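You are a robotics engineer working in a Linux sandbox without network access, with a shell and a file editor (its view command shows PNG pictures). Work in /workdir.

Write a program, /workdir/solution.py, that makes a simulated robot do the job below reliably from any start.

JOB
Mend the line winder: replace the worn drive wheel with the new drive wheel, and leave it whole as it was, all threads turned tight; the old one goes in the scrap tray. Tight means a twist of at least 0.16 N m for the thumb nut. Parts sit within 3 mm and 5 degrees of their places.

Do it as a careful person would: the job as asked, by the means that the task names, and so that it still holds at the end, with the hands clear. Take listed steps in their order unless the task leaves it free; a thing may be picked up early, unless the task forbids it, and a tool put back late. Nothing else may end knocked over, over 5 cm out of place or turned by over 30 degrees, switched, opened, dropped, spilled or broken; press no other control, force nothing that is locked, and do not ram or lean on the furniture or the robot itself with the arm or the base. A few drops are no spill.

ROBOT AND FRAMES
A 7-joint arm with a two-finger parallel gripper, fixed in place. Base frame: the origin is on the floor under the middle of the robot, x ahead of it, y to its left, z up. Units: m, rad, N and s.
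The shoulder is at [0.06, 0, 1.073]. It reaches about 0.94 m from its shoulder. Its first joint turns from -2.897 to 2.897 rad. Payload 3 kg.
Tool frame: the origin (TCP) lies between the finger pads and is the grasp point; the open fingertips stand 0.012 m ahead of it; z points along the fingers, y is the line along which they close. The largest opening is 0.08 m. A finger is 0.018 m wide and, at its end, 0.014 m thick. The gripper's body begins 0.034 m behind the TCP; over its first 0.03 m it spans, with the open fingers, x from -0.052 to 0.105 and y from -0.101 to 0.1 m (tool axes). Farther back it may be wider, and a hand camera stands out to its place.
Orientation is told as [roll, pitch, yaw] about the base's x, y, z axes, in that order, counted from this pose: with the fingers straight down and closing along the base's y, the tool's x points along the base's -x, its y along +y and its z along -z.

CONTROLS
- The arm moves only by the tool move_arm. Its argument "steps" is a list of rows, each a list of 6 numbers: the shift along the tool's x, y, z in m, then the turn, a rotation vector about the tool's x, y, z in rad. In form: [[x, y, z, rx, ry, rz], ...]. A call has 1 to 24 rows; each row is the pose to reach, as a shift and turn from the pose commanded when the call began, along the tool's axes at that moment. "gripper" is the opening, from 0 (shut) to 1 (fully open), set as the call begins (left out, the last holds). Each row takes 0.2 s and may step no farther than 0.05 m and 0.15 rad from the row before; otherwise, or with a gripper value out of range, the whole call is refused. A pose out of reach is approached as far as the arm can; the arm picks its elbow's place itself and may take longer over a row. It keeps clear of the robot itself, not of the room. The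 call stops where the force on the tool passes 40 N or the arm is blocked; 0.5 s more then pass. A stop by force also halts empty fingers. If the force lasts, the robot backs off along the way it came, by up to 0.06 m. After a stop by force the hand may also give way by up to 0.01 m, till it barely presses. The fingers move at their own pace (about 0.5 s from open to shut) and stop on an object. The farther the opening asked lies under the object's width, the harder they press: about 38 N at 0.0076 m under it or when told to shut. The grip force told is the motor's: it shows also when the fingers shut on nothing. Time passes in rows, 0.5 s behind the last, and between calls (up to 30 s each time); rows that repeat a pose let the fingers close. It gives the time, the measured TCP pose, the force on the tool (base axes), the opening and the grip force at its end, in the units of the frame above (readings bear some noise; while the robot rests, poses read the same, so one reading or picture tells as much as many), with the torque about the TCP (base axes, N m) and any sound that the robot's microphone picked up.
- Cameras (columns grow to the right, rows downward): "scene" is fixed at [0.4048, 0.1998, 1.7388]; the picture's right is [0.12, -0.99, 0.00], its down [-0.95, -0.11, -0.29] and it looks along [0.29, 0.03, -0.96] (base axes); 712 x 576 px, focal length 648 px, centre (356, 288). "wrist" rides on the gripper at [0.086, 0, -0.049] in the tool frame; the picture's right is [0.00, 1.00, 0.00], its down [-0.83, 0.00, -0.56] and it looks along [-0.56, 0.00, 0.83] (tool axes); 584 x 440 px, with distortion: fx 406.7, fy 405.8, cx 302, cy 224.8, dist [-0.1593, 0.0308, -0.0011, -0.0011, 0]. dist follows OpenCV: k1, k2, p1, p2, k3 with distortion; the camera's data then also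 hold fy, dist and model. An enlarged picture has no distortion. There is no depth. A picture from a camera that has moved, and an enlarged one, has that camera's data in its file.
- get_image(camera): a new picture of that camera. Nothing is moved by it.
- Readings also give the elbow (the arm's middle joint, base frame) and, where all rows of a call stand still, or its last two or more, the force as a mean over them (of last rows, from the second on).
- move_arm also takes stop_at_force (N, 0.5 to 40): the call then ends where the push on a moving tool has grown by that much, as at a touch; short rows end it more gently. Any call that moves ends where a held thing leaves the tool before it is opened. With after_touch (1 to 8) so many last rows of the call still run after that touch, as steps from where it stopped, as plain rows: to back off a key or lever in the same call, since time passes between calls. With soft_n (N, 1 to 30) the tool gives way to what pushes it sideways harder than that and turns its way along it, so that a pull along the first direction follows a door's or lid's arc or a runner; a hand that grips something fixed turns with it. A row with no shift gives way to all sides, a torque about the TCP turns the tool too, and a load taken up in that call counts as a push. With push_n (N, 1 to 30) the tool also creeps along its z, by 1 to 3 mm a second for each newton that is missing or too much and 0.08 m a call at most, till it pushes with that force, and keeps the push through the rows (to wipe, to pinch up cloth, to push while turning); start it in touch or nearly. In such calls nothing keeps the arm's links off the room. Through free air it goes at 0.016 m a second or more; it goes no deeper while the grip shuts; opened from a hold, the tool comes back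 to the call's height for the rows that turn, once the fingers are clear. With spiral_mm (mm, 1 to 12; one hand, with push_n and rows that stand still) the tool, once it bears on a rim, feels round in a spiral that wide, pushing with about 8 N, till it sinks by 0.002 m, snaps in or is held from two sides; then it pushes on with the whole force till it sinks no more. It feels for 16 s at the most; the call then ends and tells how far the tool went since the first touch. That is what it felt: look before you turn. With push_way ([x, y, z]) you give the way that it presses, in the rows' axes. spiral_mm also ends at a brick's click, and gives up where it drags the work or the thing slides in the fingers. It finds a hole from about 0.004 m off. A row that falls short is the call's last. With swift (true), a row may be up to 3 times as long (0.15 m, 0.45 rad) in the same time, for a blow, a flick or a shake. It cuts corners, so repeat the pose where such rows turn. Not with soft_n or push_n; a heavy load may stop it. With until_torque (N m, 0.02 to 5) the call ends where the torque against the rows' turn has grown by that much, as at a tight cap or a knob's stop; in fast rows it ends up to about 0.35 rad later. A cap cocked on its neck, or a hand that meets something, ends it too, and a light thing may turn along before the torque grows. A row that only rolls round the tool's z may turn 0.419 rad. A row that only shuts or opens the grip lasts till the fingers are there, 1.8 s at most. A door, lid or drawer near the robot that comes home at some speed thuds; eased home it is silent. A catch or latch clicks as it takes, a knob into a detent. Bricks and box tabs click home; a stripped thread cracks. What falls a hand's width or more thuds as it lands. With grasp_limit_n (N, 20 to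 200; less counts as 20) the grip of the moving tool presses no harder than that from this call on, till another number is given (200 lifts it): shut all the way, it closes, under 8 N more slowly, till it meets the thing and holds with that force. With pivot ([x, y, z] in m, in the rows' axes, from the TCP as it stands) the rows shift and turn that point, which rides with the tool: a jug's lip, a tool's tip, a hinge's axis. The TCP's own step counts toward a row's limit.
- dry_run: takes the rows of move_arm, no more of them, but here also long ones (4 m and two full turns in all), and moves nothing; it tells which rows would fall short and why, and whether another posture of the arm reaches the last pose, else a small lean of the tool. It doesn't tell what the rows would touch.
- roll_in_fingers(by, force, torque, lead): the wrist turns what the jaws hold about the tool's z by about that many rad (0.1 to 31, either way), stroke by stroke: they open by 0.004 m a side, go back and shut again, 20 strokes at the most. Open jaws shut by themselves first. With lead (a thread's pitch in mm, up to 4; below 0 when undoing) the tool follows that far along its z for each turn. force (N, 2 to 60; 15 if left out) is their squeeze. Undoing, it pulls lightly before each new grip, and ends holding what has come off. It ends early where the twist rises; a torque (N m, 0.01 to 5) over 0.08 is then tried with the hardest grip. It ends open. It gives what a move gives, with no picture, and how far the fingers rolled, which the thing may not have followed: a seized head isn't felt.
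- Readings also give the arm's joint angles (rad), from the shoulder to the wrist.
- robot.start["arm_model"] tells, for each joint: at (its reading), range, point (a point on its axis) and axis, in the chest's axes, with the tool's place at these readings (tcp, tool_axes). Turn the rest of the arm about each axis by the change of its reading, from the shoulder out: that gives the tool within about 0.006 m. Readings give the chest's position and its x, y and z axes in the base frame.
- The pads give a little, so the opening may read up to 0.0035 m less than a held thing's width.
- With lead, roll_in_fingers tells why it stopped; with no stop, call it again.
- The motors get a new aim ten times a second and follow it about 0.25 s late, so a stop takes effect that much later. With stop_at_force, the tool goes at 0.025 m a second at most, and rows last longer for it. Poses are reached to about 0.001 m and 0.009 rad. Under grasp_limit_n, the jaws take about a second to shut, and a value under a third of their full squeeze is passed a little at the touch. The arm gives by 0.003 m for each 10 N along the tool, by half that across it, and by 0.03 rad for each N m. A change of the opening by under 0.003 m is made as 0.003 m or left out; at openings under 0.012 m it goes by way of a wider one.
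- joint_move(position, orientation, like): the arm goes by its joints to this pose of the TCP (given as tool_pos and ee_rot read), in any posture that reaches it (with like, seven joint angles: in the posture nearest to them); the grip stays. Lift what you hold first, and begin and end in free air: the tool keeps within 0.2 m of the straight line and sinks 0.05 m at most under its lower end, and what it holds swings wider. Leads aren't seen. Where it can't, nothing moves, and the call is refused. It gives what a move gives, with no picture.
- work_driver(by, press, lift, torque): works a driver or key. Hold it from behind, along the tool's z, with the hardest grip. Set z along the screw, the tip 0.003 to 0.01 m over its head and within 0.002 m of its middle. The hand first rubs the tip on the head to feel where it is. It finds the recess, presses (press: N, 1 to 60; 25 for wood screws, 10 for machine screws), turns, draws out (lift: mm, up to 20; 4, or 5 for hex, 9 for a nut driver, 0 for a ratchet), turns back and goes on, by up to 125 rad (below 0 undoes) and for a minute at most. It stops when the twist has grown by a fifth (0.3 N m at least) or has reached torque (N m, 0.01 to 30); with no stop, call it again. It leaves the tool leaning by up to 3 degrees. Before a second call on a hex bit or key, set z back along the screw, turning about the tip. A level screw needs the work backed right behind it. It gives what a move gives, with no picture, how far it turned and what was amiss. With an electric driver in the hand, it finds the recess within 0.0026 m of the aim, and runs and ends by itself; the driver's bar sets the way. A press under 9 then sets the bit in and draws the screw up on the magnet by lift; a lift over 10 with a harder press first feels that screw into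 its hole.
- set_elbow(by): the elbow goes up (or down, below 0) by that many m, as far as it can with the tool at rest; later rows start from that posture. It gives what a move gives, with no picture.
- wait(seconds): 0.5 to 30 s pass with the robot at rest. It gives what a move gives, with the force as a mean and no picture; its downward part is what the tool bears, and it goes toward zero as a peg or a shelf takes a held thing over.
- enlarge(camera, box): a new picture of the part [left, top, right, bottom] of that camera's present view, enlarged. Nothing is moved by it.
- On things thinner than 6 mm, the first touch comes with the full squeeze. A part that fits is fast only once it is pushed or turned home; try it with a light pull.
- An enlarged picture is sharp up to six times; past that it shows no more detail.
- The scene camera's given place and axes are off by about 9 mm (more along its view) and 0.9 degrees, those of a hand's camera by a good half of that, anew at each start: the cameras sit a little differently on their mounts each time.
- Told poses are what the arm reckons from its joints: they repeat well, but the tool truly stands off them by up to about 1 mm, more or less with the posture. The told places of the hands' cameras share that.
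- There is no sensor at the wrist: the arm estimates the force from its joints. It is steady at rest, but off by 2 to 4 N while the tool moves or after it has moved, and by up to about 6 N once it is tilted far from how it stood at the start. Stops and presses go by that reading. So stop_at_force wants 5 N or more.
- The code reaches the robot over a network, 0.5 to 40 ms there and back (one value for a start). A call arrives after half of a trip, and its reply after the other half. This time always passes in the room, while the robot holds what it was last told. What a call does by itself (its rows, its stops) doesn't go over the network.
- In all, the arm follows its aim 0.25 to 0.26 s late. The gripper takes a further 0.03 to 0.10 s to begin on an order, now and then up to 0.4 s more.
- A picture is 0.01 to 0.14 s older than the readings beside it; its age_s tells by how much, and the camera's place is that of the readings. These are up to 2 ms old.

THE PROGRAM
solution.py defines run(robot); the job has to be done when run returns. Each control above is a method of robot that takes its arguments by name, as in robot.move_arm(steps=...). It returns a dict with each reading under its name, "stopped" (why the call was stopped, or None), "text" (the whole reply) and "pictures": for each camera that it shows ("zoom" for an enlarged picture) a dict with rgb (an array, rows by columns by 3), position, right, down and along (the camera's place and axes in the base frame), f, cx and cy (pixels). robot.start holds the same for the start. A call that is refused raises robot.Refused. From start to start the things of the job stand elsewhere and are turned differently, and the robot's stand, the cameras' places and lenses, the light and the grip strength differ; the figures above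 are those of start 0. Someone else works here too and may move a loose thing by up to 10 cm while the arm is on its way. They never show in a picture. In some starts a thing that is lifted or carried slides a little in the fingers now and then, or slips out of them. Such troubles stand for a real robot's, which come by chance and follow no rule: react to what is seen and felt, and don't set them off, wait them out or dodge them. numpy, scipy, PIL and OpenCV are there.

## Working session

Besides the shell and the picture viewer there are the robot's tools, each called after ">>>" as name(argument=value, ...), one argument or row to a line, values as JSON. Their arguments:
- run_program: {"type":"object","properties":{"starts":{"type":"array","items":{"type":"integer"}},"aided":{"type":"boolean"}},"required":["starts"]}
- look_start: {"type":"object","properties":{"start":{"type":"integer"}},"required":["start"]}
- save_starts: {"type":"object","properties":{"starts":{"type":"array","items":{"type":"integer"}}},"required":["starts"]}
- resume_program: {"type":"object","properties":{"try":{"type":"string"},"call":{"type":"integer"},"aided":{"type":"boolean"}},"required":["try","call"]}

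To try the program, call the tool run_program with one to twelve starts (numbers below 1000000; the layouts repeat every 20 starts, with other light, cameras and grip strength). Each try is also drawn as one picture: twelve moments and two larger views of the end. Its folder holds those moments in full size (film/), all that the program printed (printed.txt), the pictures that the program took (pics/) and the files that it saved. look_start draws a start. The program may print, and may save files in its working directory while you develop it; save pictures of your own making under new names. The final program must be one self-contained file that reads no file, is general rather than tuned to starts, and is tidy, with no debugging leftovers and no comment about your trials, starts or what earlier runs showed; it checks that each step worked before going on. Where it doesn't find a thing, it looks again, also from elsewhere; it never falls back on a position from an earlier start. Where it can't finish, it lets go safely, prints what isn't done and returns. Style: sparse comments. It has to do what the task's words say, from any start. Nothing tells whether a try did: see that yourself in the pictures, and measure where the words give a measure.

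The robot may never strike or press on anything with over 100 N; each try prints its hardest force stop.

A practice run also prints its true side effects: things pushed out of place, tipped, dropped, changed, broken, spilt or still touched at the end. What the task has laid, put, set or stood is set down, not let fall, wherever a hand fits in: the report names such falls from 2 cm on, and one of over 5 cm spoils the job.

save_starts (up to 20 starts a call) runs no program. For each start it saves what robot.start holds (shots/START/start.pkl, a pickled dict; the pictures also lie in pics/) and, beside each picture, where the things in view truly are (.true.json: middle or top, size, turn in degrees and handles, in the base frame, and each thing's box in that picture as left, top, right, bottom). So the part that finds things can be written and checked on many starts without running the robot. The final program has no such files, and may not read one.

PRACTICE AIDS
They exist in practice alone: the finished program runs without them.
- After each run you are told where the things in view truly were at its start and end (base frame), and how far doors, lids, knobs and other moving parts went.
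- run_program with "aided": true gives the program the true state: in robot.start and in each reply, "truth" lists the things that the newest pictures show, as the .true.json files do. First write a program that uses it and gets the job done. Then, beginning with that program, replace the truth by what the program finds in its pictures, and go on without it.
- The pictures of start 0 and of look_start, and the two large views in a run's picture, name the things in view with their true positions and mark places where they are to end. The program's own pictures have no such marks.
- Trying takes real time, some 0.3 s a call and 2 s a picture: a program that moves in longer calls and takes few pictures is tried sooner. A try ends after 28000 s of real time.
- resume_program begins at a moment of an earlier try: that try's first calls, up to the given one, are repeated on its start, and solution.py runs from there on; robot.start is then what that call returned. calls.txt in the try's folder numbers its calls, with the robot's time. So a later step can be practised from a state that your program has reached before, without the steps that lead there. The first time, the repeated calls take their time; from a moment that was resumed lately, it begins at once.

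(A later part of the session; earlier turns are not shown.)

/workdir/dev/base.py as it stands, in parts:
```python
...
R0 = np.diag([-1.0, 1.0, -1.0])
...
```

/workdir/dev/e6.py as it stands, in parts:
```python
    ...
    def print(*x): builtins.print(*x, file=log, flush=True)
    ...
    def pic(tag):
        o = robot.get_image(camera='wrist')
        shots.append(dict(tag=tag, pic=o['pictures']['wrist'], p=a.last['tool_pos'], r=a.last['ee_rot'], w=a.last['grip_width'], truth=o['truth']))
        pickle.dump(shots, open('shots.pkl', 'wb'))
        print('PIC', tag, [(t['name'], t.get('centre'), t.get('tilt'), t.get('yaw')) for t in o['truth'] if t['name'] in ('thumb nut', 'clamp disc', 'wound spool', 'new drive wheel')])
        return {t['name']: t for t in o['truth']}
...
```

```bash
cd /workdir; sed -e 's/ r \[[^]]*\]//' -e 's/the commanded pose.*//' runs/007_start0/log.txt | grep -v '^go.*\[\]$' | cut -c1-260
```

```text
PIC over spool [('new drive wheel', [0.739, 0.301, 0.783], 0, -110.0), ('wound spool', [0.692, 0.171, 0.765], 0, -45.0), ('clamp disc', [0.595, 0.27, 0.746], 0, -45.0), ('thumb nut', [0.537, 0.326, 0.747], 0, 135.0)]
grip t 333.1 p [0.6915, 0.1705, 0.772] F [-0.7, 1.0, -0.5] T [-0.35, -0.23, -0.06] w 0.0433 37.8 | []
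PIC spool on [('new drive wheel', [0.739, 0.301, 0.783], 0, -110.0), ('wound spool', [0.692, 0.171, 0.765], 0, -45.0), ('clamp disc', [0.595, 0.27, 0.746], 0, -45.0), ('thumb nut', [0.537, 0.326, 0.747], 0, 135.0)]
PIC spool held [('new drive wheel', [0.739, 0.301, 0.783], 0, -110.0), ('wound spool', [0.739, 0.302, 0.908], 0, -45.0), ('clamp disc', [0.595, 0.27, 0.746], 0, -45.0), ('thumb nut', [0.537, 0.326, 0.747], 0, 135.0)]
go t 346.0 p [0.7388, 0.3004, 0.8282] F [0.6, 0.1, 0.3] T [-0.14, -0.13, 0.01] w 0.0433 38.0 | ["stopped in row 8: the force on the tool changed by as much as was asked; 
PIC spool down [('new drive wheel', [0.739, 0.301, 0.783], 0, -110.0), ('wound spool', [0.738, 0.301, 0.821], 0, -45.0), ('clamp disc', [0.595, 0.27, 0.746], 0, -45.0), ('thumb nut', [0.537, 0.326, 0.747], 0, 135.0)]
grip t 347.4 p [0.7388, 0.3004, 0.8282] F [0.4, 0.2, 0.1] T [-0.16, -0.09, 0.01] w 0.0722 0.0 | []
PIC left [('new drive wheel', [0.739, 0.301, 0.783], 0, -110.0), ('wound spool', [0.738, 0.301, 0.821], 0, -45.0), ('clamp disc', [0.595, 0.27, 0.746], 0, -45.0), ('thumb nut', [0.537, 0.326, 0.747], 0, 135.0)]
PIC over disc [('new drive wheel', [0.739, 0.301, 0.783], 0, -110.0), ('clamp disc', [0.595, 0.27, 0.746], 0, -45.0), ('thumb nut', [0.537, 0.326, 0.747], 0, 135.0)]
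grip t 362.7 p [0.5944, 0.269, 0.7531] F [-0.1, 0.2, 1.0] T [-0.29, -0.13, -0.09] w 0.036 37.9 | []
PIC disc held [('new drive wheel', [0.739, 0.301, 0.783], 0, -110.0), ('wound spool', [0.738, 0.301, 0.821], 0, -45.0), ('clamp disc', [0.739, 0.301, 0.887], 0, -45.0), ('thumb nut', [0.537, 0.326, 0.747], 0, 135.0)]
go t 372.0 p [0.7393, 0.3001, 0.8593] F [0.1, 0.6, 2.9] T [-0.32, 0.01, 0.09] w 0.036 38.0 | ["stopped in row 13: the force on the tool changed by as much as was asked; 
PIC disc down [('new drive wheel', [0.739, 0.301, 0.783], 0, -110.0), ('wound spool', [0.738, 0.301, 0.821], 0, -45.0), ('clamp disc', [0.739, 0.301, 0.852], 0, -45.0), ('thumb nut', [0.537, 0.326, 0.747], 0, 135.0)]
grip t 373.4 p [0.7393, 0.3001, 0.8593] F [0.4, 0.7, 2.4] T [-0.33, 0.01, 0.09] w 0.0561 0.0 | []
PIC left [('new drive wheel', [0.739, 0.301, 0.783], 0, -110.0), ('wound spool', [0.738, 0.301, 0.821], 0, -45.0), ('clamp disc', [0.739, 0.301, 0.852], 0, -45.0), ('thumb nut', [0.537, 0.326, 0.747], 0, 135.0)]
PIC over nut [('new drive wheel', [0.739, 0.301, 0.783], 0, -110.0), ('clamp disc', [0.739, 0.301, 0.852], 0, -45.0), ('thumb nut', [0.537, 0.326, 0.747], 0, 135.0)]
grip t 382.7 p [0.5374, 0.3259, 0.7525] F [-0.3, 1.1, 1.2] T [-0.35, -0.03, 0.23] w 0.0286 37.8 | []
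PIC nut held [('new drive wheel', [0.739, 0.301, 0.783], 0, -110.0), ('wound spool', [0.738, 0.301, 0.821], 0, -45.0), ('clamp disc', [0.739, 0.301, 0.852], 0, -45.0), ('thumb nut', [0.739, 0.301, 0.89], 0, 135.0)]
go t 391.2 p [0.7395, 0.3004, 0.8787] F [0.5, 0.3, 1.0] T [-0.17, 0.07, -0.08] w 0.0286 38.2 | ["stopped in row 8: the force on the tool changed by as much as was asked; 
PIC nut down [('new drive wheel', [0.739, 0.301, 0.783], 0, -110.0), ('wound spool', [0.738, 0.301, 0.821], 0, -45.0), ('clamp disc', [0.739, 0.301, 0.852], 0, -45.0), ('thumb nut', [0.739, 0.301, 0.873], 0, 135.0)]
roll t 452.1 p [0.7392, 0.3, 0.8756] F [0.4, 0.8, 1.5] T [-0.12, -0.01, 0.03] w 0.0449 0.1 | ['fingers rolled: 17.977\nstrokes: 7']
PIC roll [('new drive wheel', [0.739, 0.301, 0.783], 0, -110.0), ('wound spool', [0.738, 0.301, 0.821], 0, -45.0), ('clamp disc', [0.739, 0.301, 0.852], 0, -45.0), ('thumb nut', [0.739, 0.301, 0.869], 0, -176.0)]
roll t 511.4 p [0.7393, 0.2992, 0.8735] F [0.1, 2.3, 0.4] T [-0.37, 0.11, -0.2] w 0.0449 0.0 | ['fingers rolled: 15.708\nstrokes: 6']
PIC roll [('new drive wheel', [0.739, 0.301, 0.783], 0, -110.0), ('wound spool', [0.738, 0.301, 0.821], 0, -45.0), ('clamp disc', [0.739, 0.301, 0.852], 0, -45.0), ('thumb nut', [0.739, 0.301, 0.866], 0, 4.0)]
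roll t 544.8 p [0.7393, 0.2997, 0.8725] F [-0.7, 0.4, 0.0] T [-0.37, -0.12, -0.17] w 0.0449 0.1 | ['fingers rolled: 3.648\nstrokes: 4\nstopped: the twist at the wrist rose to the torque asked for']
PIC roll [('new drive wheel', [0.739, 0.301, 0.783], 0, -110.0), ('wound spool', [0.738, 0.301, 0.821], 0, -45.0), ('clamp disc', [0.739, 0.301, 0.852], 0, -45.0), ('thumb nut', [0.739, 0.301, 0.865], 0, 136.0)]
```

```bash
cd /workdir; cat > dev/vis.py <<'EOF'
import numpy as np, cv2, pickle
from scipy.optimize import least_squares
from scipy.spatial.transform import Rotation as Rot
Z = np.array([0., 0., 1.])
def unit(v): return v / np.linalg.norm(v, axis=-1, keepdims=True)
def turn(w): return cv2.Rodrigues(np.asarray(w, float))[0]
def frame(n):
    w = np.cross(Z, n); s = np.linalg.norm(w)
    return turn(w / s * np.arctan2(s, n[2])) if s > 1e-9 else np.diag([1, np.sign(n[2]), np.sign(n[2])])
class View:
    def __init__(s, pic):
        s.rgb = pic['rgb']; s.h, s.w = s.rgb.shape[:2]
        s.p0 = np.array(pic['position'], float)
        u, _, vt = np.linalg.svd(np.array([pic['right'], pic['down'], pic['along']], float).T); s.R0 = u @ vt
        s.f = np.array([pic['f'], pic.get('fy', pic['f'])]); s.c = np.array([pic['cx'], pic['cy']]) + OFF
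        s.dist = np.array(pic.get('dist', np.zeros(5)), float)
        s.img = cv2.GaussianBlur(np.log(s.rgb.astype(np.float32) + 30), (0, 0), 0.7)
        s.correct(np.zeros(6))
    def correct(s, e):
        s.p = s.p0 + s.R0 @ e[:3]; s.R = s.R0 @ turn(e[3:])
    def project(s, P):
        q = (P - s.p) @ s.R
        z = np.maximum(q[..., 2], 1e-3); x, y = q[..., 0] / z, q[..., 1] / z
        r2 = np.minimum(x * x + y * y, 1.5); k1, k2, p1, p2, k3 = s.dist
        g = 1 + r2 * (k1 + r2 * (k2 + r2 * k3))
        return np.stack([x * g + 2 * p1 * x * y + p2 * (r2 + 2 * x * x), y * g + p1 * (r2 + 2 * y * y) + 2 * p2 * x * y], -1) * s.f + s.c
    def inside(s, uv, m=2): return (uv[..., 0] > m) & (uv[..., 0] < s.w - 1 - m) & (uv[..., 1] > m) & (uv[..., 1] < s.h - 1 - m)
OFF = -0.5
def sample(img, uv):
    uv = uv.astype(np.float32)
    return cv2.remap(img, uv[..., 0], uv[..., 1], cv2.INTER_LINEAR, borderMode=cv2.BORDER_REPLICATE)
def hidden(P, eye, solids):
    d = eye - P; out = np.zeros(len(P), bool)
    dz = np.where(abs(d[:, 2]) < 1e-9, 1e-9, d[:, 2])
    tn = -(P[:, :2] * d[:, :2]).sum(1) / ((d[:, :2] ** 2).sum(1) + 1e-12)
    for r, z0, z1 in solids:
        a, b = (z0 + 2e-4 - P[:, 2]) / dz, (z1 - 2e-4 - P[:, 2]) / dz
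        lo, hi = np.maximum(np.minimum(a, b), 0), np.minimum(np.maximum(a, b), 1)
        t = np.clip(tn, lo, hi)
        out |= (lo < hi) & (np.linalg.norm(P[:, :2] + t[:, None] * d[:, :2], axis=1) < r - 2e-4)
    return out
def ring(r, z, n=72):
    a = np.linspace(0, 2 * np.pi, n, endpoint=False)
    return np.stack([r * np.cos(a), r * np.sin(a), np.full(n, z)], 1), np.stack([-np.sin(a), np.cos(a), np.zeros(n)], 1)
def seek(v, P, T, reach):
    uv = v.project(P); t = unit(v.project(P + 1e-4 * T) - uv); n = np.stack([-t[:, 1], t[:, 0]], 1)
    s = np.arange(-reach - 1, reach + 1.01, 0.5)
    prof = sum(sample(v.img, uv[:, None] + s[None, :, None] * n[:, None] + k * t[:, None]) for k in (-1.5, 0, 1.5)) / 3
    g = np.linalg.norm(prof[:, 2:] - prof[:, :-2], axis=2); s = s[1:-1]
    peak = (g[:, 1:-1] >= g[:, 2:]) & (g[:, 1:-1] > g[:, :-2])
    merit = peak * np.sqrt(g[:, 1:-1]) * np.exp(-0.5 * (s[1:-1] / reach) ** 2)
    k = merit.argmax(1) + 1; i = np.arange(len(k))
    a, b, c = g[i, k - 1], g[i, k], g[i, k + 1]
    off = s[k] + 0.25 * np.clip((c - a) / (2 * b - a - c + 1e-9), -1, 1)
    w = np.clip(b / 0.08, 0, 1) * (merit.max(1) > 0) * v.inside(uv, 4)
    return uv + off[:, None] * n, n, w
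EOF
cat > dev/meas.py <<'EOF'
import sys; sys.path.insert(0,'dev')
import vis; from vis import *
vis.OFF=float(sys.argv[1])
SH=pickle.load(open('runs/004_start0/shots.pkl','rb'))
views=[View(SH[i]['pic']) for i in range(9)]
rings={'nut_top':[.0142,.872],'nut_bore':[.0047,.872],'tip':[.0029,.8742],'disc_top':[.0185,.858],'disc_bot':[.0185,.846],'sp_top':[.024,.846],'sp_top_lo':[.024,.843],'sp_bot_hi':[.024,.799],'sp_bot':[.024,.796],'green':[.075,.786]}
names=list(rings)
solids=[(.0142,.858,.872),(.0185,.846,.858),(.024,.843,.846),(.022,.799,.843),(.024,.796,.799),(.003,.872,.874)]
x0=np.r_[np.zeros(6),.739,.3005,.669,.370,np.array([rings[n] for n in names]).ravel()]
sig=np.r_[[.005]*3,[.01]*3,[.01]*4,[2e-5]*(2*len(names))]
def pts(x,k):
    r,z=x[10+2*k:12+2*k]; P,T=ring(r,z,120); c=x[8:10] if names[k]=='green' else x[6:8]
    return P+np.r_[c,0],T
x=x0.copy()
# first: nut centres clicked from the pictures
for it,reach in enumerate([25,20,14,10,6,4,3,3,2,2,2]):
    if it==6: sig[10:]=0.001
    M=[]
    for v in views:
        v.correct(x[:6])
        for k,nm in enumerate(names):
            if it<3 and nm not in('green','sp_top','nut_top'): continue
            P,T=pts(x,k); c=np.r_[x[6:8],0]
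            ok=~hidden(P0:=(ring(*rings[nm],120)[0]+(np.r_[x[8:10]-x[6:8],0] if nm=='green' else 0)),v.p-c,solids)
            if nm=='green': ok&=((P-np.r_[x[8:10],0])*(v.p-P))[:,:2].sum(1)<0
            if not ok.any(): continue
            uv,n,w=seek(v,P[ok],T[ok],reach); M.append((v,k,ok,uv,n,w))
    def res(x):
        for v in views: v.correct(x[:6])
        return np.concatenate([w*((v.project(pts(x,k)[0][ok])-uv)*n).sum(1)/(reach/4) for v,k,ok,uv,n,w in M]+[(x-x0)/sig*0.3])
    r=least_squares(res,x,x_scale=sig,loss='cauchy',max_nfev=8); x=r.x
print(np.round(x[:10],4),np.median(abs(r.fun))*reach/4)
for k,nm in enumerate(names): print(nm,np.round(x[10+2*k:12+2*k],4))
np.save('dev/e0.npy',x)
W=[]
for v in views:
    v.correct(x[:6]); c=v.project(np.r_[x[6:8],.845]); K=3
    im=cv2.resize(v.rgb,None,fx=K,fy=K,interpolation=cv2.INTER_CUBIC)
    for vv,k,ok,uv,n,w in M:
        if vv is v:
            for p in v.project(pts(x,k)[0][ok]): cv2.circle(im,tuple(int(round(a)) for a in (p+.5)*K-.5),1,(0,255,255),-1)
    W.append(cv2.getRectSubPix(im,(520,640),tuple(float(a) for a in c*K)))
cv2.imwrite('pics/a.png',np.hstack([W[1],W[4],W[7]])[:,:,::-1])
EOF
time python3 dev/meas.py 0;  python3 dev/meas.py -0.5
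```

```text
[-4.500e-03  1.000e-04  1.800e-03  8.300e-03 -6.900e-03 -0.000e+00
  7.384e-01  3.005e-01  6.645e-01  3.747e-01] 0.35336055273037525
nut_top [0.0149 0.8731]
nut_bore [0.004  0.8729]
tip [0.004  0.8729]
disc_top [0.0187 0.8594]
disc_bot [0.0188 0.8475]
sp_top [0.0253 0.8451]
sp_top_lo [0.025  0.8437]
sp_bot_hi [0.0252 0.7982]
sp_bot [0.0251 0.7979]
green [0.0799 0.7861]
[-0.0045  0.      0.0018  0.0094 -0.0081 -0.      0.7384  0.3005  0.6645
  0.3747] 0.352440755197783
nut_top [0.0149 0.8731]
nut_bore [0.004  0.8729]
tip [0.004  0.8729]
disc_top [0.0187 0.8594]
disc_bot [0.0188 0.8475]
sp_top [0.0253 0.8451]
sp_top_lo [0.025  0.8436]
sp_bot_hi [0.0252 0.7982]
sp_bot [0.0251 0.7979]
green [0.0798 0.7861]
real	0m23.402s
user	0m29.663s
sys	0m0.324s
```

View /workdir/pics/a.png

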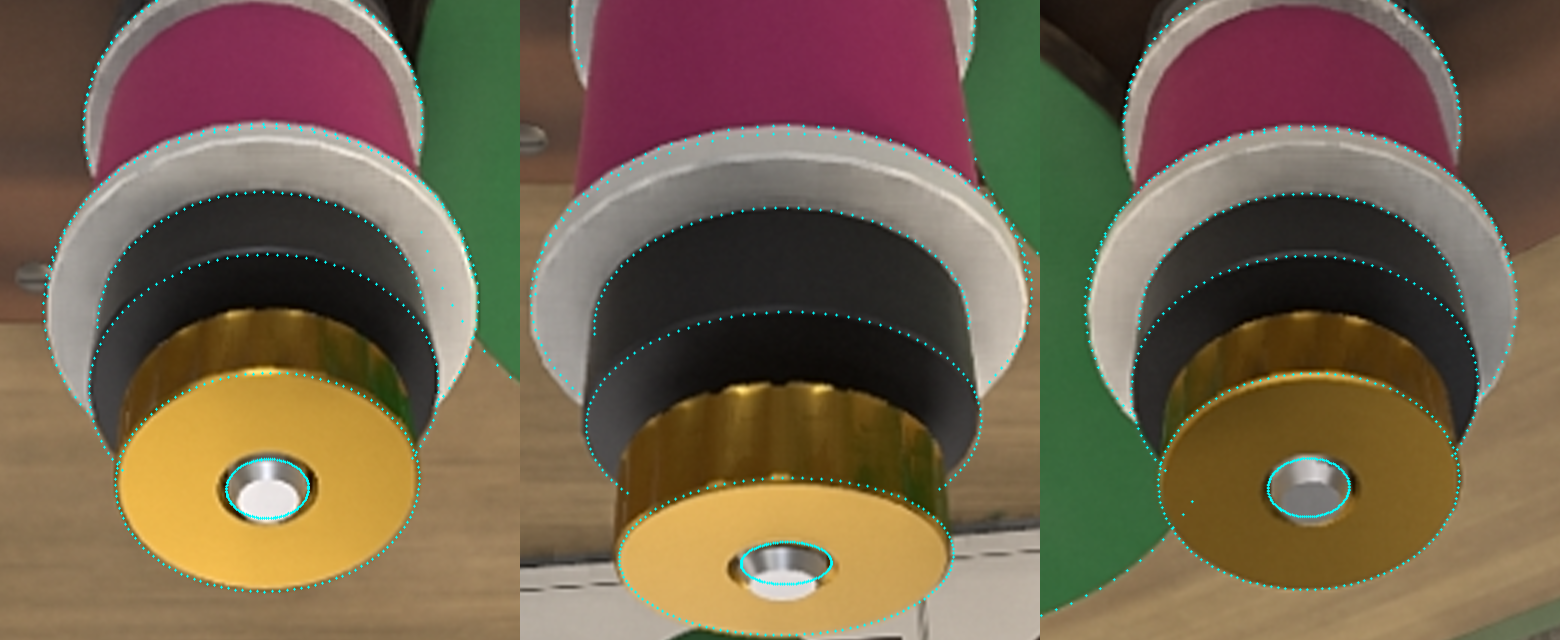

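```bash
cd /workdir; python3 - <<'EOF'
import pickle,cv2,numpy as np
SH=pickle.load(open('runs/004_start0/shots.pkl','rb'))
def crop(i,x0,y0,x1,y1,k): return cv2.resize(SH[i]['pic']['rgb'][y0:y1,x0:x1],None,fx=k,fy=k,interpolation=cv2.INTER_CUBIC)
a=crop(1,60,340,190,440,4); b=crop(1,454,340,584,440,4); c=crop(42,190,280,450,440,2.5)
d=crop(41,190,280,450,440,2.5); e=crop(39,230,280,400,440,2.5); f=crop(27,250,80,380,240,2.5);g=crop(2,160,340,260,440,4)
r1=np.hstack([a,b,c]); r2=np.hstack([e,f,g,crop(37,270,300,370,400,4)])
W=np.zeros((800,max(r1.shape[1],r2.shape[1]),3),np.uint8); W[:400,:r1.shape[1]]=r1; W[400:,:r2.shape[1]]=r2
cv2.imwrite('pics/a.png',W[:,:,::-1])
EOF
python3 -c "
import pickle
SH=pickle.load(open('/workdir/runs/004_start0/shots.pkl','rb'))
for t in SH[28]['truth']+SH[34]['truth']:
    if t['name'] in('leaflet','scrap tray','scrap'): print(t)"
```

```text
{'name': 'scrap', 'top': [0.502, 0.495, 0.744], 'size': [0.104, 0.104], 'yaw': -45.0}
{'name': 'leaflet', 'centre': [0.877, 0.602, 0.873], 'size': [0.42, 0.193, 0.265], 'yaw': -35.0, 'tilt': 0, 'foot_top_z': [0.74, 1.005]}
{'name': 'scrap tray', 'centre': [0.502, 0.495, 0.752], 'size': [0.11, 0.11, 0.025], 'yaw': -45.0, 'tilt': 0, 'foot_top_z': [0.74, 0.765]}
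{'name': 'scrap', 'top': [0.502, 0.495, 0.744], 'size': [0.104, 0.104], 'yaw': -45.0}
{'name': 'scrap tray', 'centre': [0.502, 0.495, 0.752], 'size': [0.11, 0.11, 0.025], 'yaw': -45.0, 'tilt': 0, 'foot_top_z': [0.74, 0.765]}
{'name': 'leaflet', 'centre': [0.877, 0.602, 0.873], 'size': [0.42, 0.193, 0.265], 'yaw': -35.0, 'tilt': 0, 'foot_top_z': [0.74, 1.005]}
```

View /workdir/pics/a.png

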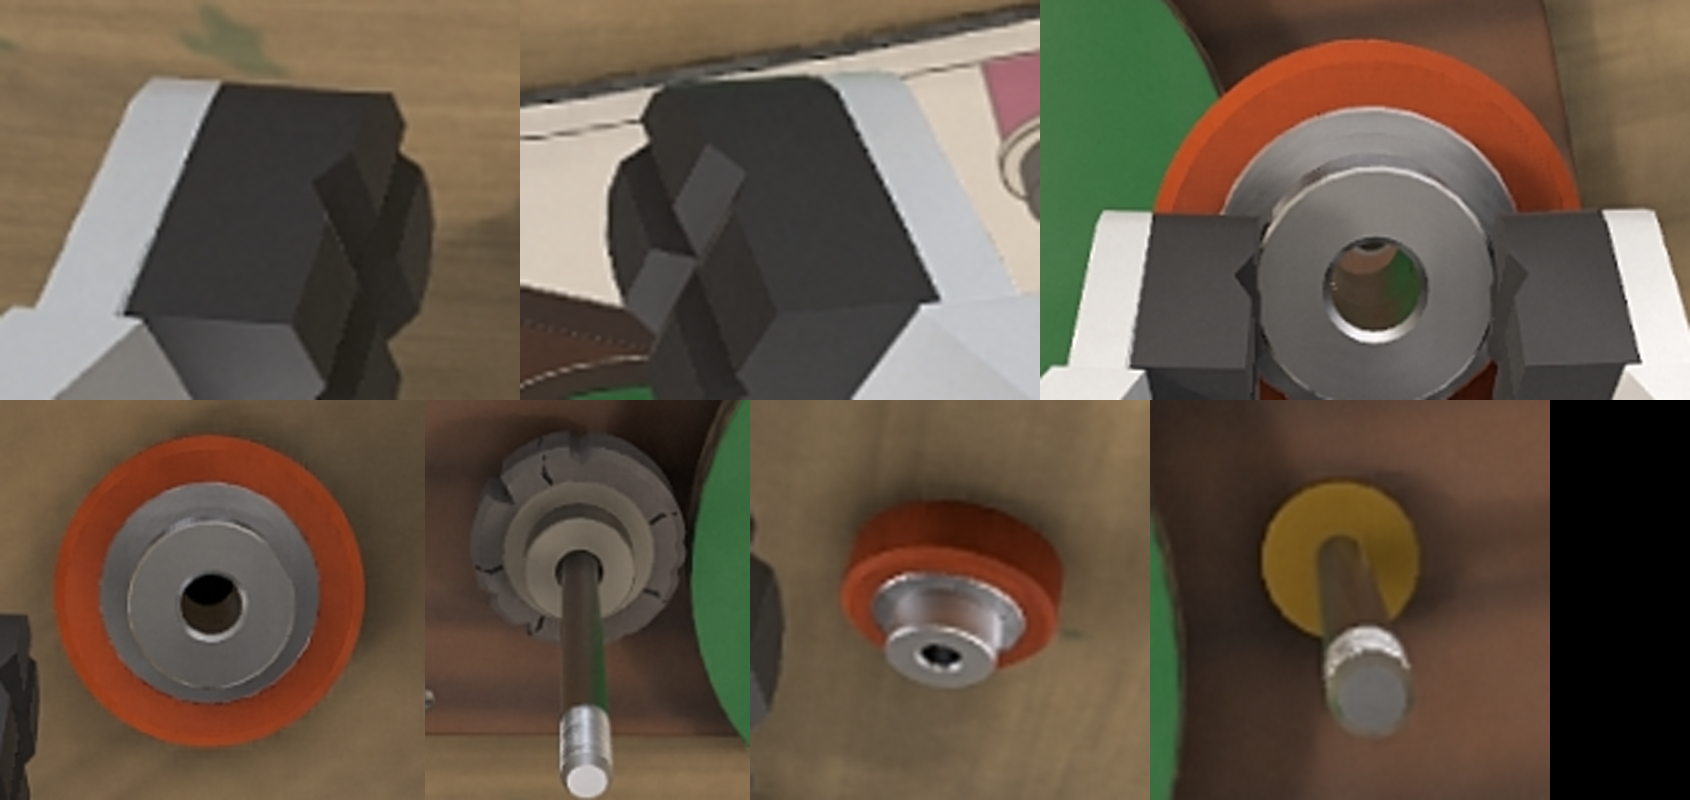

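```bash
cd /workdir; mkdir -p src; cat > src/a_geom.py <<'EOF'
"""Mend the line winder: swap its drive wheel, rebuild the stack and tighten the thumb nut."""
import itertools
from dataclasses import dataclass, field

import cv2
import numpy as np
from scipy import ndimage
from scipy.optimize import least_squares
from scipy.spatial.transform import Rotation

X, Y, Z = np.eye(3)
DOWN = np.diag([-1.0, 1.0, -1.0])
SHOULDER = np.array([0.06, 0.0, 1.073])
rad = np.radians


class Trouble(Exception):
    """The job cannot go on."""


class Slipped(Exception):
    """The held part has left the fingers."""


class Blocked(Exception):
    """A move met something or fell short."""


# ---------------------------------------------------------------- geometry

def norm(v):
    return np.linalg.norm(v, axis=-1)


def unit(v):
    return v / (norm(v)[..., None] + 1e-12)


def flat(v):
    return v * np.array([1.0, 1.0, 0.0])


def heading(a):
    return np.array([np.cos(a), np.sin(a), 0.0])


def bearing(v):
    return np.arctan2(v[1], v[0])


def wrap(a, low=-np.pi):
    return (a - low) % (2 * np.pi) + low


def turn(w):
    return cv2.Rodrigues(np.asarray(w, float))[0]


def rotvec(R):
    return Rotation.from_matrix(R).as_rotvec()


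def tilt_of(axis):
    return np.arccos(np.clip(axis[2], -1, 1))


def frame_on(axis):
    side = np.cross(Z, axis)
    return turn((unit(side) if norm(side) > 1e-9 else X) * tilt_of(axis))


def attitude(yaw, pitch=0.0, roll=0.0):
    return turn(Z * yaw) @ turn(Y * pitch) @ turn(X * roll) @ DOWN


def angles_of(R):
    return Rotation.from_matrix(R @ DOWN).as_euler('xyz')[::-1]


def grid(*axes):
    return np.array(list(itertools.product(*axes)), float)
EOF
cat > dev/meas2.py <<'EOF'
import sys; sys.path.insert(0,'dev')
import vis; from vis import *
exec(open('src/a_geom.py').read())
def seek(v, P, T, reach):
    uv = v.project(P); t = unit(v.project(P + 1e-4 * T) - uv); n = np.stack([-t[:, 1], t[:, 0]], 1)
    s = np.arange(-reach - 1, reach + 1.01, 0.5)
    prof = sum(sample(v.img, uv[:, None] + s[None, :, None] * n[:, None] + k * t[:, None]) for k in (-1.5, 0, 1.5)) / 3
    g = np.linalg.norm(prof[:, 2:] - prof[:, :-2], axis=2); s = s[1:-1]
    peak = (g[:, 1:-1] >= g[:, 2:]) & (g[:, 1:-1] > g[:, :-2])
    merit = peak * np.sqrt(g[:, 1:-1]) * np.exp(-0.5 * (s[1:-1] / reach) ** 2)
    k = merit.argmax(1) + 1; i = np.arange(len(k))
    a, b, c = g[i, k - 1], g[i, k], g[i, k + 1]
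    off = s[k] + 0.25 * np.clip((c - a) / (2 * b - a - c + 1e-9), -1, 1)
    w = np.clip(b / (prof.mean((1,2))+30) / 0.08, 0, 1) * (merit.max(1) > 0) * v.inside(uv, 4)
    return uv + off[:, None] * n, n, w
SH=pickle.load(open('runs/004_start0/shots.pkl','rb'))
def mk(s):
    v=View(s['pic']); v.img=cv2.GaussianBlur(v.rgb.astype(np.float32),(0,0),0.7); v.tp=np.array(s['p']); v.tR=attitude(*s['r'][::-1]); v.width=s['w']; return v
if __name__=='__main__':
  V=[mk(s) for s in SH]
  print('mount',np.round([V[i].tR.T@(V[i].p0-V[i].tp) for i in (0,1,3,8,30)],4))
  mp=np.mean([v.tR.T@(v.p0-v.tp) for v in V],0); mR=Rotation.from_matrix([v.tR.T@v.R0 for v in V]).mean().as_matrix()
  for v in V: v.tR=v.R0@mR.T; v.tp=v.p0-v.tR@mp
  views=V[:9]; fviews=[V[i] for i in (2,5,9,10,16,21,26,28,37,38,39)]
  rings={'nut_top':[.0147,.872],'nut_bot':[.0147,.858],'disc_top':[.0185,.858],'disc_bot':[.0185,.846],'sp_top_lo':[.025,.843],'sp_bot':[.025,.7965],'green':[.08,.786]}
  names=list(rings)
  solids=[(.0147,.858,.872),(.0185,.846,.858),(.025,.843,.846),(.022,.799,.843),(.025,.7965,.799),(.003,.872,.874)]
  x0=np.r_[np.load('dev/e0.npy')[:10],np.array([rings[n] for n in names]).ravel(),.0105,.0115]
  sig=np.r_[[.005]*3,[.01]*3,[.01]*4,[1e-3]*(2*len(names)),.002,.002]
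  def pts(x,k):
    r,z=x[10+2*k:12+2*k]; P,T=ring(r,z,120); c=x[8:10] if names[k]=='green' else x[6:8]
    return P+np.r_[c,0],T
  def fing(x,v):
    P=[];T=[]
    for s in(-1,1):
        for z in np.linspace(-.002,.008,10): P.append([.009,s*(v.width/2+x[-2]),z]); T.append([0,0,1])
        for y in np.linspace(.003,.009,10): P.append([.009,s*(v.width/2+y),x[-1]]); T.append([0,1,0])
    return v.tp+np.array(P)@v.tR.T,np.array(T,float)@v.tR.T
  x=x0.copy()
  for it,reach in enumerate([7,5,4,3,3,2,2]):
    M=[];F=[]
    for v in V: v.correct(x[:6])
    for v in views:
        for k,nm in enumerate(names):
            P,T=pts(x,k); c=np.r_[x[6:8],0]
            ok=~hidden((ring(*rings[nm],120)[0]+(np.r_[x[8:10]-x[6:8],0] if nm=='green' else 0)),v.p-c,solids)
            if nm=='green': ok&=((P-np.r_[x[8:10],0])*(v.p-P))[:,:2].sum(1)<0
            if not ok.any(): continue
            uv,n,w=seek(v,P[ok],T[ok],reach); M.append((v,k,ok,uv,n,w))
    for v in fviews: F.append((v,*seek(v,*fing(x,v),reach)))
    def res(x):
        for v in V: v.correct(x[:6])
        return np.concatenate([w*((v.project(pts(x,k)[0][ok])-uv)*n).sum(1)/(reach/4) for v,k,ok,uv,n,w in M]+[float(sys.argv[1])*w*((v.project(fing(x,v)[0])-uv)*n).sum(1)/(reach/4) for v,uv,n,w in F]+[(x-x0)/sig*0.3])
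    r=least_squares(res,x,x_scale=sig,loss='cauchy',max_nfev=5); x=r.x
  print(np.round(x[:10],4),np.median(abs(r.fun))*reach/4, x[-2:])
  for k,nm in enumerate(names): print(nm,np.round(x[10+2*k:12+2*k],4),end='; ')
  print()
  for v,uv,n,w in F:
    e=((v.project(fing(x,v)[0])-uv)*n).sum(1); print(v.width,np.round(np.median(e.reshape(4,10),1),2),end=' | ')
  print()
  for v in views: print(np.round(np.median(abs(np.concatenate([((v.project(pts(x,k)[0][ok])-uv)*n).sum(1) for vv,k,ok,uv,n,w in M if vv is v]))),2),end=' ')
  np.save('dev/e1.npy',x)
EOF
python3 dev/meas2.py 0.2; echo; python3 dev/meas2.py 2
```

```text
mount [[ 0.086   0.0003 -0.0496]
 [ 0.0861  0.0007 -0.0492]
 [ 0.0867 -0.0002 -0.0495]
 [ 0.0859 -0.0006 -0.0494]
 [ 0.086  -0.0007 -0.0495]]
[-4.400e-03 -3.000e-04  1.100e-03  7.900e-03 -8.800e-03  8.000e-04
  7.384e-01  3.004e-01  6.642e-01  3.750e-01] 0.2549103924336127 [0.00935529 0.01023834]
nut_top [0.0149 0.8732]; nut_bot [0.0151 0.8636]; disc_top [0.0188 0.8592]; disc_bot [0.0189 0.8471]; sp_top_lo [0.025  0.8432]; sp_bot [0.0251 0.7973]; green [0.08   0.7862]; 
0.0801 [-0.37  1.    0.07  0.77] | 0.0801 [-0.47 -0.66  0.02  0.87] | 0.044 [ 0.13  1.24 -0.33 -0.01] | 0.0449 [-0.61  0.97 -0.35  0.45] | 0.0485 [-0.01  1.66 -0.25  1.66] | 0.0561 [-0.01 -0.91 -0.25  1.05] | 0.0722 [ 0.31 -1.21 -0.42 -0.03] | 0.0403 [-0.1   0.25 -0.72 -0.05] | 0.0398 [-0.52  1.29 -0.35  0.45] | 0.0398 [-0.52  1.7  -0.37  1.69] | 0.0398 [-0.49  1.15 -0.41  0.3 ] | 
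0.24 0.55 0.57 0.25 0.41 0.28 0.22 0.34 0.38 
mount [[ 0.086   0.0003 -0.0496]
 [ 0.0861  0.0007 -0.0492]
 [ 0.0867 -0.0002 -0.0495]
 [ 0.0859 -0.0006 -0.0494]
 [ 0.086  -0.0007 -0.0495]]
[-4.600e-03 -5.000e-04  9.000e-04  7.600e-03 -8.100e-03  7.000e-04
  7.384e-01  3.004e-01  6.641e-01  3.750e-01] 0.3114206587405206 [0.00945064 0.01058234]
nut_top [0.0149 0.8731]; nut_bot [0.0144 0.8593]; disc_top [0.0189 0.859 ]; disc_bot [0.019 0.847]; sp_top_lo [0.0251 0.8431]; sp_bot [0.0251 0.797 ]; green [0.0801 0.786 ]; 
0.0801 [-0.06  0.59  0.14 -0.03] | 0.0801 [-0.15  0.48  0.09 -0.29] | 0.044 [ 0.29  0.18 -0.04  0.47] | 0.0449 [-0.44  0.3  -0.03  0.7 ] | 0.0485 [0.15 1.24 0.02 1.83] | 0.0561 [0.22 1.95 0.   0.25] | 0.0722 [ 0.6   2.04 -0.3  -1.02] | 0.0403 [ 0.05  0.17 -0.39 -0.93] | 0.0398 [-0.39  0.91 -0.02  1.47] | 0.0398 [-0.35  0.69 -0.04  0.66] | 0.0398 [-0.33  0.77 -0.06  0.5 ] | 
0.29 0.51 0.59 0.33 0.52 0.34 0.26 0.34 0.37 
```

```bash
cd /workdir; cat > dev/t1.py <<'EOF'
import sys; sys.argv=['',1]; sys.path.insert(0,'dev')
from meas2 import *
V=[mk(s) for s in SH]
mp=np.mean([v.tR.T@(v.p0-v.tp) for v in V],0); mR=Rotation.from_matrix([v.tR.T@v.R0 for v in V]).mean().as_matrix()
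print(mp, mR.round(4))
E=[]
for i,v in enumerate(V):
    tR=v.R0@mR.T; tp=v.p0-tR@mp
    E.append(np.r_[(tp-v.tp)*1000,rotvec(tR@v.tR.T)*1000])
    if i<12 or i in(30,31,40,41): print(i,SH[i]['tag'],E[-1].round(1))
print(np.std(E,0))
for s in range(0,20,3):
    d=pickle.load(open(f'shots/{s}/start.pkl','rb')); v=View(d['pictures']['wrist']); R=attitude(*d['ee_rot'][::-1])
    print((R.T@(v.p0-d['tool_pos'])).round(4),(rotvec(R.T@v.R0@mR.T)*1000).round(1),d['pictures']['wrist']['cx'],d['pictures']['wrist']['dist'])
EOF
python3 dev/t1.py
```

```text
[ 8.60641197e-02 -1.49310117e-05 -4.93885565e-02] [[-1.000e-03 -8.268e-01 -5.625e-01]
 [ 1.000e+00 -1.000e-03 -4.000e-04]
 [-2.000e-04 -5.625e-01  8.268e-01]]
0 cal [-0.4  0.4  0.1  0.8  1.7  1.5]
1 cal [-0.6  0.5 -0.2  1.6  1.5 -0.2]
2 cal [-0.3  0.5 -0.2  0.6  1.7  0.6]
3 cal [-0.8  0.4  0.2  2.7  2.4  1.1]
4 cal [-0.6  0.5  0.1  1.5  1.2  1.7]
5 cal [-0.8  0.6 -0.2  1.3  0.8  0.2]
6 cal [-0.8  0.5  0.1  1.7  1.   0.3]
7 cal [-0.5  0.5  0.1  1.8 -0.2  0.2]
8 cal [-0.4  0.6 -0.   1.5  1.2  0.1]
9 nut open [-0.5  0.5 -0.2  2.6  0.9  1.3]
10 roll [-0.4  0.3 -0.4  0.7  1.5  0.1]
11 roll [-0.7  0.4  0.1  2.   0.8  1.1]
30 at wheel [-0.4  0.6  0.   0.9 -0.4  0.4]
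31 wheel on [-0.5  0.7 -0.1  1.9  0.5  1.9]
40 at new [-0.4  0.3  0.4  0.9  1.3 -0.1]
41 new on [-0.3  0.3  0.3  0.7  1.2  0. ]
[0.16263089 0.1402461  0.19385949 0.71834539 0.69563045 0.70905389]
[ 0.0866  0.0003 -0.0496] [-2.4  1.8 -0.2] 302.0 [-0.1593  0.0308 -0.0011 -0.0011  0.    ]
[ 0.0863  0.0002 -0.0494] [ 2.   1.8 -1.2] 302.0 [-0.1593  0.0308 -0.0011 -0.0011  0.    ]
[ 0.0857  0.0004 -0.0491] [-0.1  0.2 -0.2] 302.0 [-0.1593  0.0308 -0.0011 -0.0011  0.    ]
[ 0.0856 -0.0005 -0.0492] [ 0.1  1.2 -0.7] 302.0 [-0.1593  0.0308 -0.0011 -0.0011  0.    ]
[ 0.0855  0.0003 -0.0492] [ 1.2  0.4 -0.6] 302.0 [-0.1593  0.0308 -0.0011 -0.0011  0.    ]
[ 0.0855 -0.0004 -0.0494] [-1.3 -1.  -2.2] 302.0 [-0.1593  0.0308 -0.0011 -0.0011  0.    ]
[ 0.0865 -0.0001 -0.0494] [ 0.3  0.6 -2. ] 302.0 [-0.1593  0.0308 -0.0011 -0.0011  0.    ]
```

```bash
cd /workdir; cat > dev/t2.py <<'EOF'
import sys,json; sys.path.insert(0,'dev')
from vis import *
U=np.array([-1,1,0])/2**.5; V=np.array([1,1,0])/2**.5
def col(v,P):
    uv=v.project(np.array(P)); ok=v.inside(uv)
    if ok.mean()<.9: return '      -        '
    c=np.median(sample(v.rgb,uv[None]).reshape(-1,3).astype(float),0)+8
    return '%5.2f %5.2f %3d'%(np.log(c[0]/c[1]),np.log(c[2]/c[1]),c.max())
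print('            wood      |  green  | magenta | orange | gold | tray | floor | board | roll')
for cam in('scene','wrist'):
 for s in range(0,20,1 if cam=='scene' else 2):
    d=pickle.load(open(f'shots/{s}/start.pkl','rb')); T={t['name']:t for t in json.load(open(f'shots/{s}/pics/000_scene.true.json'))['things']}
    v=View(d['pictures'][cam]); S=np.array(T['thumb nut']['centre'])*[1,1,0]; N=np.array(T['new drive wheel']['centre'])*[1,1,0]
    def best(P,key,r=14):
        uv=v.project(P)
        if not v.inside(uv,r+1): return '      -        '
        x,y=uv.astype(int); c=v.rgb[y-r:y+r,x-r:x+r].reshape(-1,3).astype(float)+8
        k=key(np.log(c[:,0]/c[:,1]),np.log(c[:,2]/c[:,1]),c.max(1)); c=np.median(c[np.argsort(-k)[:25]],0)
        return '%5.2f %5.2f %3d'%(np.log(c[0]/c[1]),np.log(c[2]/c[1]),c.max())
    print('%2d'%s,'|'.join([col(v,ring(.06,.74)[0]+S-U*.2),col(v,ring(.04,.786)[0]+S+U*.105),best(S+Z*.82,lambda a,b,l:a+b),best(N+Z*.755,lambda a,b,l:a-b),best(S+Z*.872,lambda a,b,l:l*(-b)),col(v,ring(.02,.744)[0]+np.array(T['scrap']['top'])*[1,1,0]),col(v,ring(.05,.74)[0]+S-V*.3-U*.1),col(v,ring(.005,.758)[0]+S-U*.03-V*.04),best(S-U*.42+V*.069+Z*.758,lambda a,b,l:a*l,20)]))
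EOF
python3 dev/t2.py
```

```text
            wood      |  green  | magenta | orange | gold | tray | floor | board | roll
 0  0.18 -0.33 149|-0.58 -0.56 121| 0.90  0.36 142| 0.93 -0.91 119| 0.27 -1.00 180| 0.03 -0.09 190| 0.09 -0.23 102| 0.22 -0.21  85| 0.93 -0.08 164
 1  0.15 -0.27 169|-0.50 -0.43 106| 0.69  0.26 136| 0.73 -0.49 204| 0.23 -0.90 235| 0.01 -0.03 150| 0.10 -0.18  94| 0.28 -0.20 122| 0.91 -0.04 211
 2       -        |-0.56 -0.57 127| 0.20 -0.05 219| 0.53 -0.34 170| 0.29 -0.90 169| 0.08 -0.12 172|      -        | 0.25 -0.18  77|      -        
 3  0.17 -0.29 161|-0.57 -0.50 120| 0.86  0.43 144| 0.81 -0.53 159| 0.28 -0.95 162| 0.02 -0.04 220|      -        | 0.22 -0.22 112|      -        
 4  0.18 -0.33 152|-0.52 -0.51 101| 0.91  0.38 161| 0.86 -0.74 167| 0.31 -1.01 180| 0.05 -0.06 171| 0.12 -0.21 110| 0.25 -0.21  90| 1.12 -0.13 150
 5  0.16 -0.28 161|-0.61 -0.49 114| 0.80  0.37 118| 0.99 -0.82  67| 0.31 -0.95 144| 0.02  0.02 183| 0.02  0.02  78| 0.26 -0.15  99| 1.11 -0.05 179
 6  0.13 -0.27 207|-0.50 -0.43 144| 0.82  0.36 129| 0.76 -0.51 186| 0.20 -0.91 249| 0.02 -0.02 164| 0.10 -0.19 111| 0.19 -0.14 123|      -        
 7  0.17 -0.25 180|-0.50 -0.42 130| 0.84  0.38 121| 0.87 -0.72 107| 0.14 -0.72 241| 0.03 -0.01 152| 0.11 -0.19  94| 0.24 -0.14 111| 0.71  0.01 220
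 8  0.12 -0.32 175|-0.59 -0.51 117| 0.40  0.04  98| 0.78 -0.73 109| 0.22 -0.95 227| 0.01 -0.05 137| 0.06 -0.18  90| 0.26 -0.22  99| 0.80 -0.08 205
 9  0.12 -0.25 192|-0.58 -0.52 114| 0.86  0.43 146| 0.76 -0.61 126| 0.22 -0.87 222| 0.01 -0.06 153| 0.09 -0.20 116| 0.18 -0.12  98| 1.03 -0.09 193
10  0.16 -0.25 140|-0.52 -0.43 106| 0.67  0.28 119| 0.79 -0.52 147| 0.27 -0.93 132|-0.00 -0.01 202| 0.08 -0.15  92| 0.17 -0.25  82| 1.10 -0.04 163
11  0.17 -0.27 151|-0.52 -0.46 106| 0.93  0.46 134| 0.81 -0.55 160| 0.27 -0.93 201| 0.04 -0.04 165|      -        | 0.24 -0.15  94|      -        
12  0.20 -0.34 128|-0.52 -0.54  96| 0.55  0.13  90| 0.83 -0.57 138| 0.30 -1.00 154| 0.05 -0.05 200| 0.14 -0.24  85| 0.31 -0.26  83|      -        
13  0.16 -0.30 214|-0.42 -0.45 150| 0.85  0.31 124| 0.89 -0.74 107| 0.02 -0.62 263| 0.04 -0.06 175| 0.13 -0.24 108| 0.22 -0.18 122| 0.70 -0.06 257
14  0.18 -0.34 178|-0.54 -0.55 125| 0.98  0.39 154| 0.95 -1.01 106| 0.27 -0.98 212| 0.08 -0.09 162| 0.14 -0.23 115| 0.25 -0.20 110| 1.11 -0.11 207
15  0.20 -0.33 166|-0.53 -0.51 107| 0.79  0.28 168| 0.86 -0.59 175| 0.28 -0.98 198| 0.08 -0.07 140| 0.14 -0.22 133| 0.29 -0.20  96| 1.02 -0.09 185
16  0.21 -0.36 139|-0.52 -0.55 106| 0.95  0.39 139| 0.84 -0.62 155| 0.28 -0.98 184| 0.07 -0.11 187| 0.12 -0.24  99| 0.23 -0.21  87|      -        
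17  0.17 -0.30 132|-0.55 -0.49  95| 0.27 -0.16  63| 0.77 -0.54 134| 0.29 -0.96 130| 0.03 -0.07 165| 0.10 -0.18  92| 0.28 -0.23  83| 1.14 -0.09 150
18  0.17 -0.32 202|-0.69 -0.57 123| 1.02  0.50 116| 0.85 -0.67 177| 0.37 -1.20 110| 0.00 -0.02 101| 0.11 -0.18 100| 0.36 -0.28 130| 1.02 -0.14 209
19  0.21 -0.32 214|-0.48 -0.52 147| 0.89  0.26 161| 0.78 -0.50 211| 0.19 -0.94 262| 0.12 -0.10 240|      -        | 0.33 -0.23 140|      -        
 0  0.17 -0.28 168|-0.46 -0.42 144| 1.03  0.57 149| 0.87 -0.67 127| 0.38 -1.93 111|      -        | 0.10 -0.17  91| 0.23 -0.16 117|      -        
 2  0.18 -0.35 150|-0.38 -0.42 108| 1.08  0.47 132| 0.98 -1.02  96|      -        | 0.06 -0.09 126| 0.13 -0.27  97| 0.21 -0.18  91|      -        
 4  0.20 -0.33 207|-0.45 -0.47 135| 1.09  0.52 173| 0.90 -0.84 126| 0.27 -0.82 256| 0.06 -0.07 174|      -        | 0.24 -0.18 114| 0.15 -0.20 183
 6  0.12 -0.25 218|-0.28 -0.27 179| 0.99  0.50 140| 0.84 -0.65 111| 0.22 -1.21 105|-0.01 -0.02 195| 0.09 -0.20 121| 0.15 -0.12 148|      -        
 8  0.14 -0.28 145|-0.36 -0.38 131| 1.06  0.54 113| 0.83 -0.67 103| 0.06 -0.14  64| 0.03 -0.04 153|      -        | 0.25 -0.20 108|      -        
10  0.16 -0.28 142|-0.56 -0.47 110| 1.01  0.58 118| 0.84 -0.67 109| 0.25 -0.86 221|      -        |      -        | 0.24 -0.16  87| 0.79 -0.05 166
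12  0.20 -0.33 129|-0.45 -0.45  96| 1.08  0.51 121| 0.80 -0.59 140| 0.24 -0.85 215| 0.09 -0.09 138| 0.14 -0.22  92| 0.29 -0.24  88| 0.84 -0.08 151
14  0.14 -0.22 194|      -        |      -        | 0.75 -0.42 148|      -        |      -        | 0.14 -0.24  97| 0.18 -0.10 153| 1.23 -0.31 116
16       -        |-0.38 -0.43 114|      -        | 0.92 -0.91 118|      -        | 0.06 -0.11 139| 0.12 -0.26  89| 0.23 -0.20  94|      -        
18  0.15 -0.27 207|-0.10 -0.26 158| 1.03  0.52 140| 0.95 -0.79 109| 0.39 -1.27 137|      -        | 0.10 -0.18  91| 0.20 -0.13 135| 0.92 -0.08 204
```

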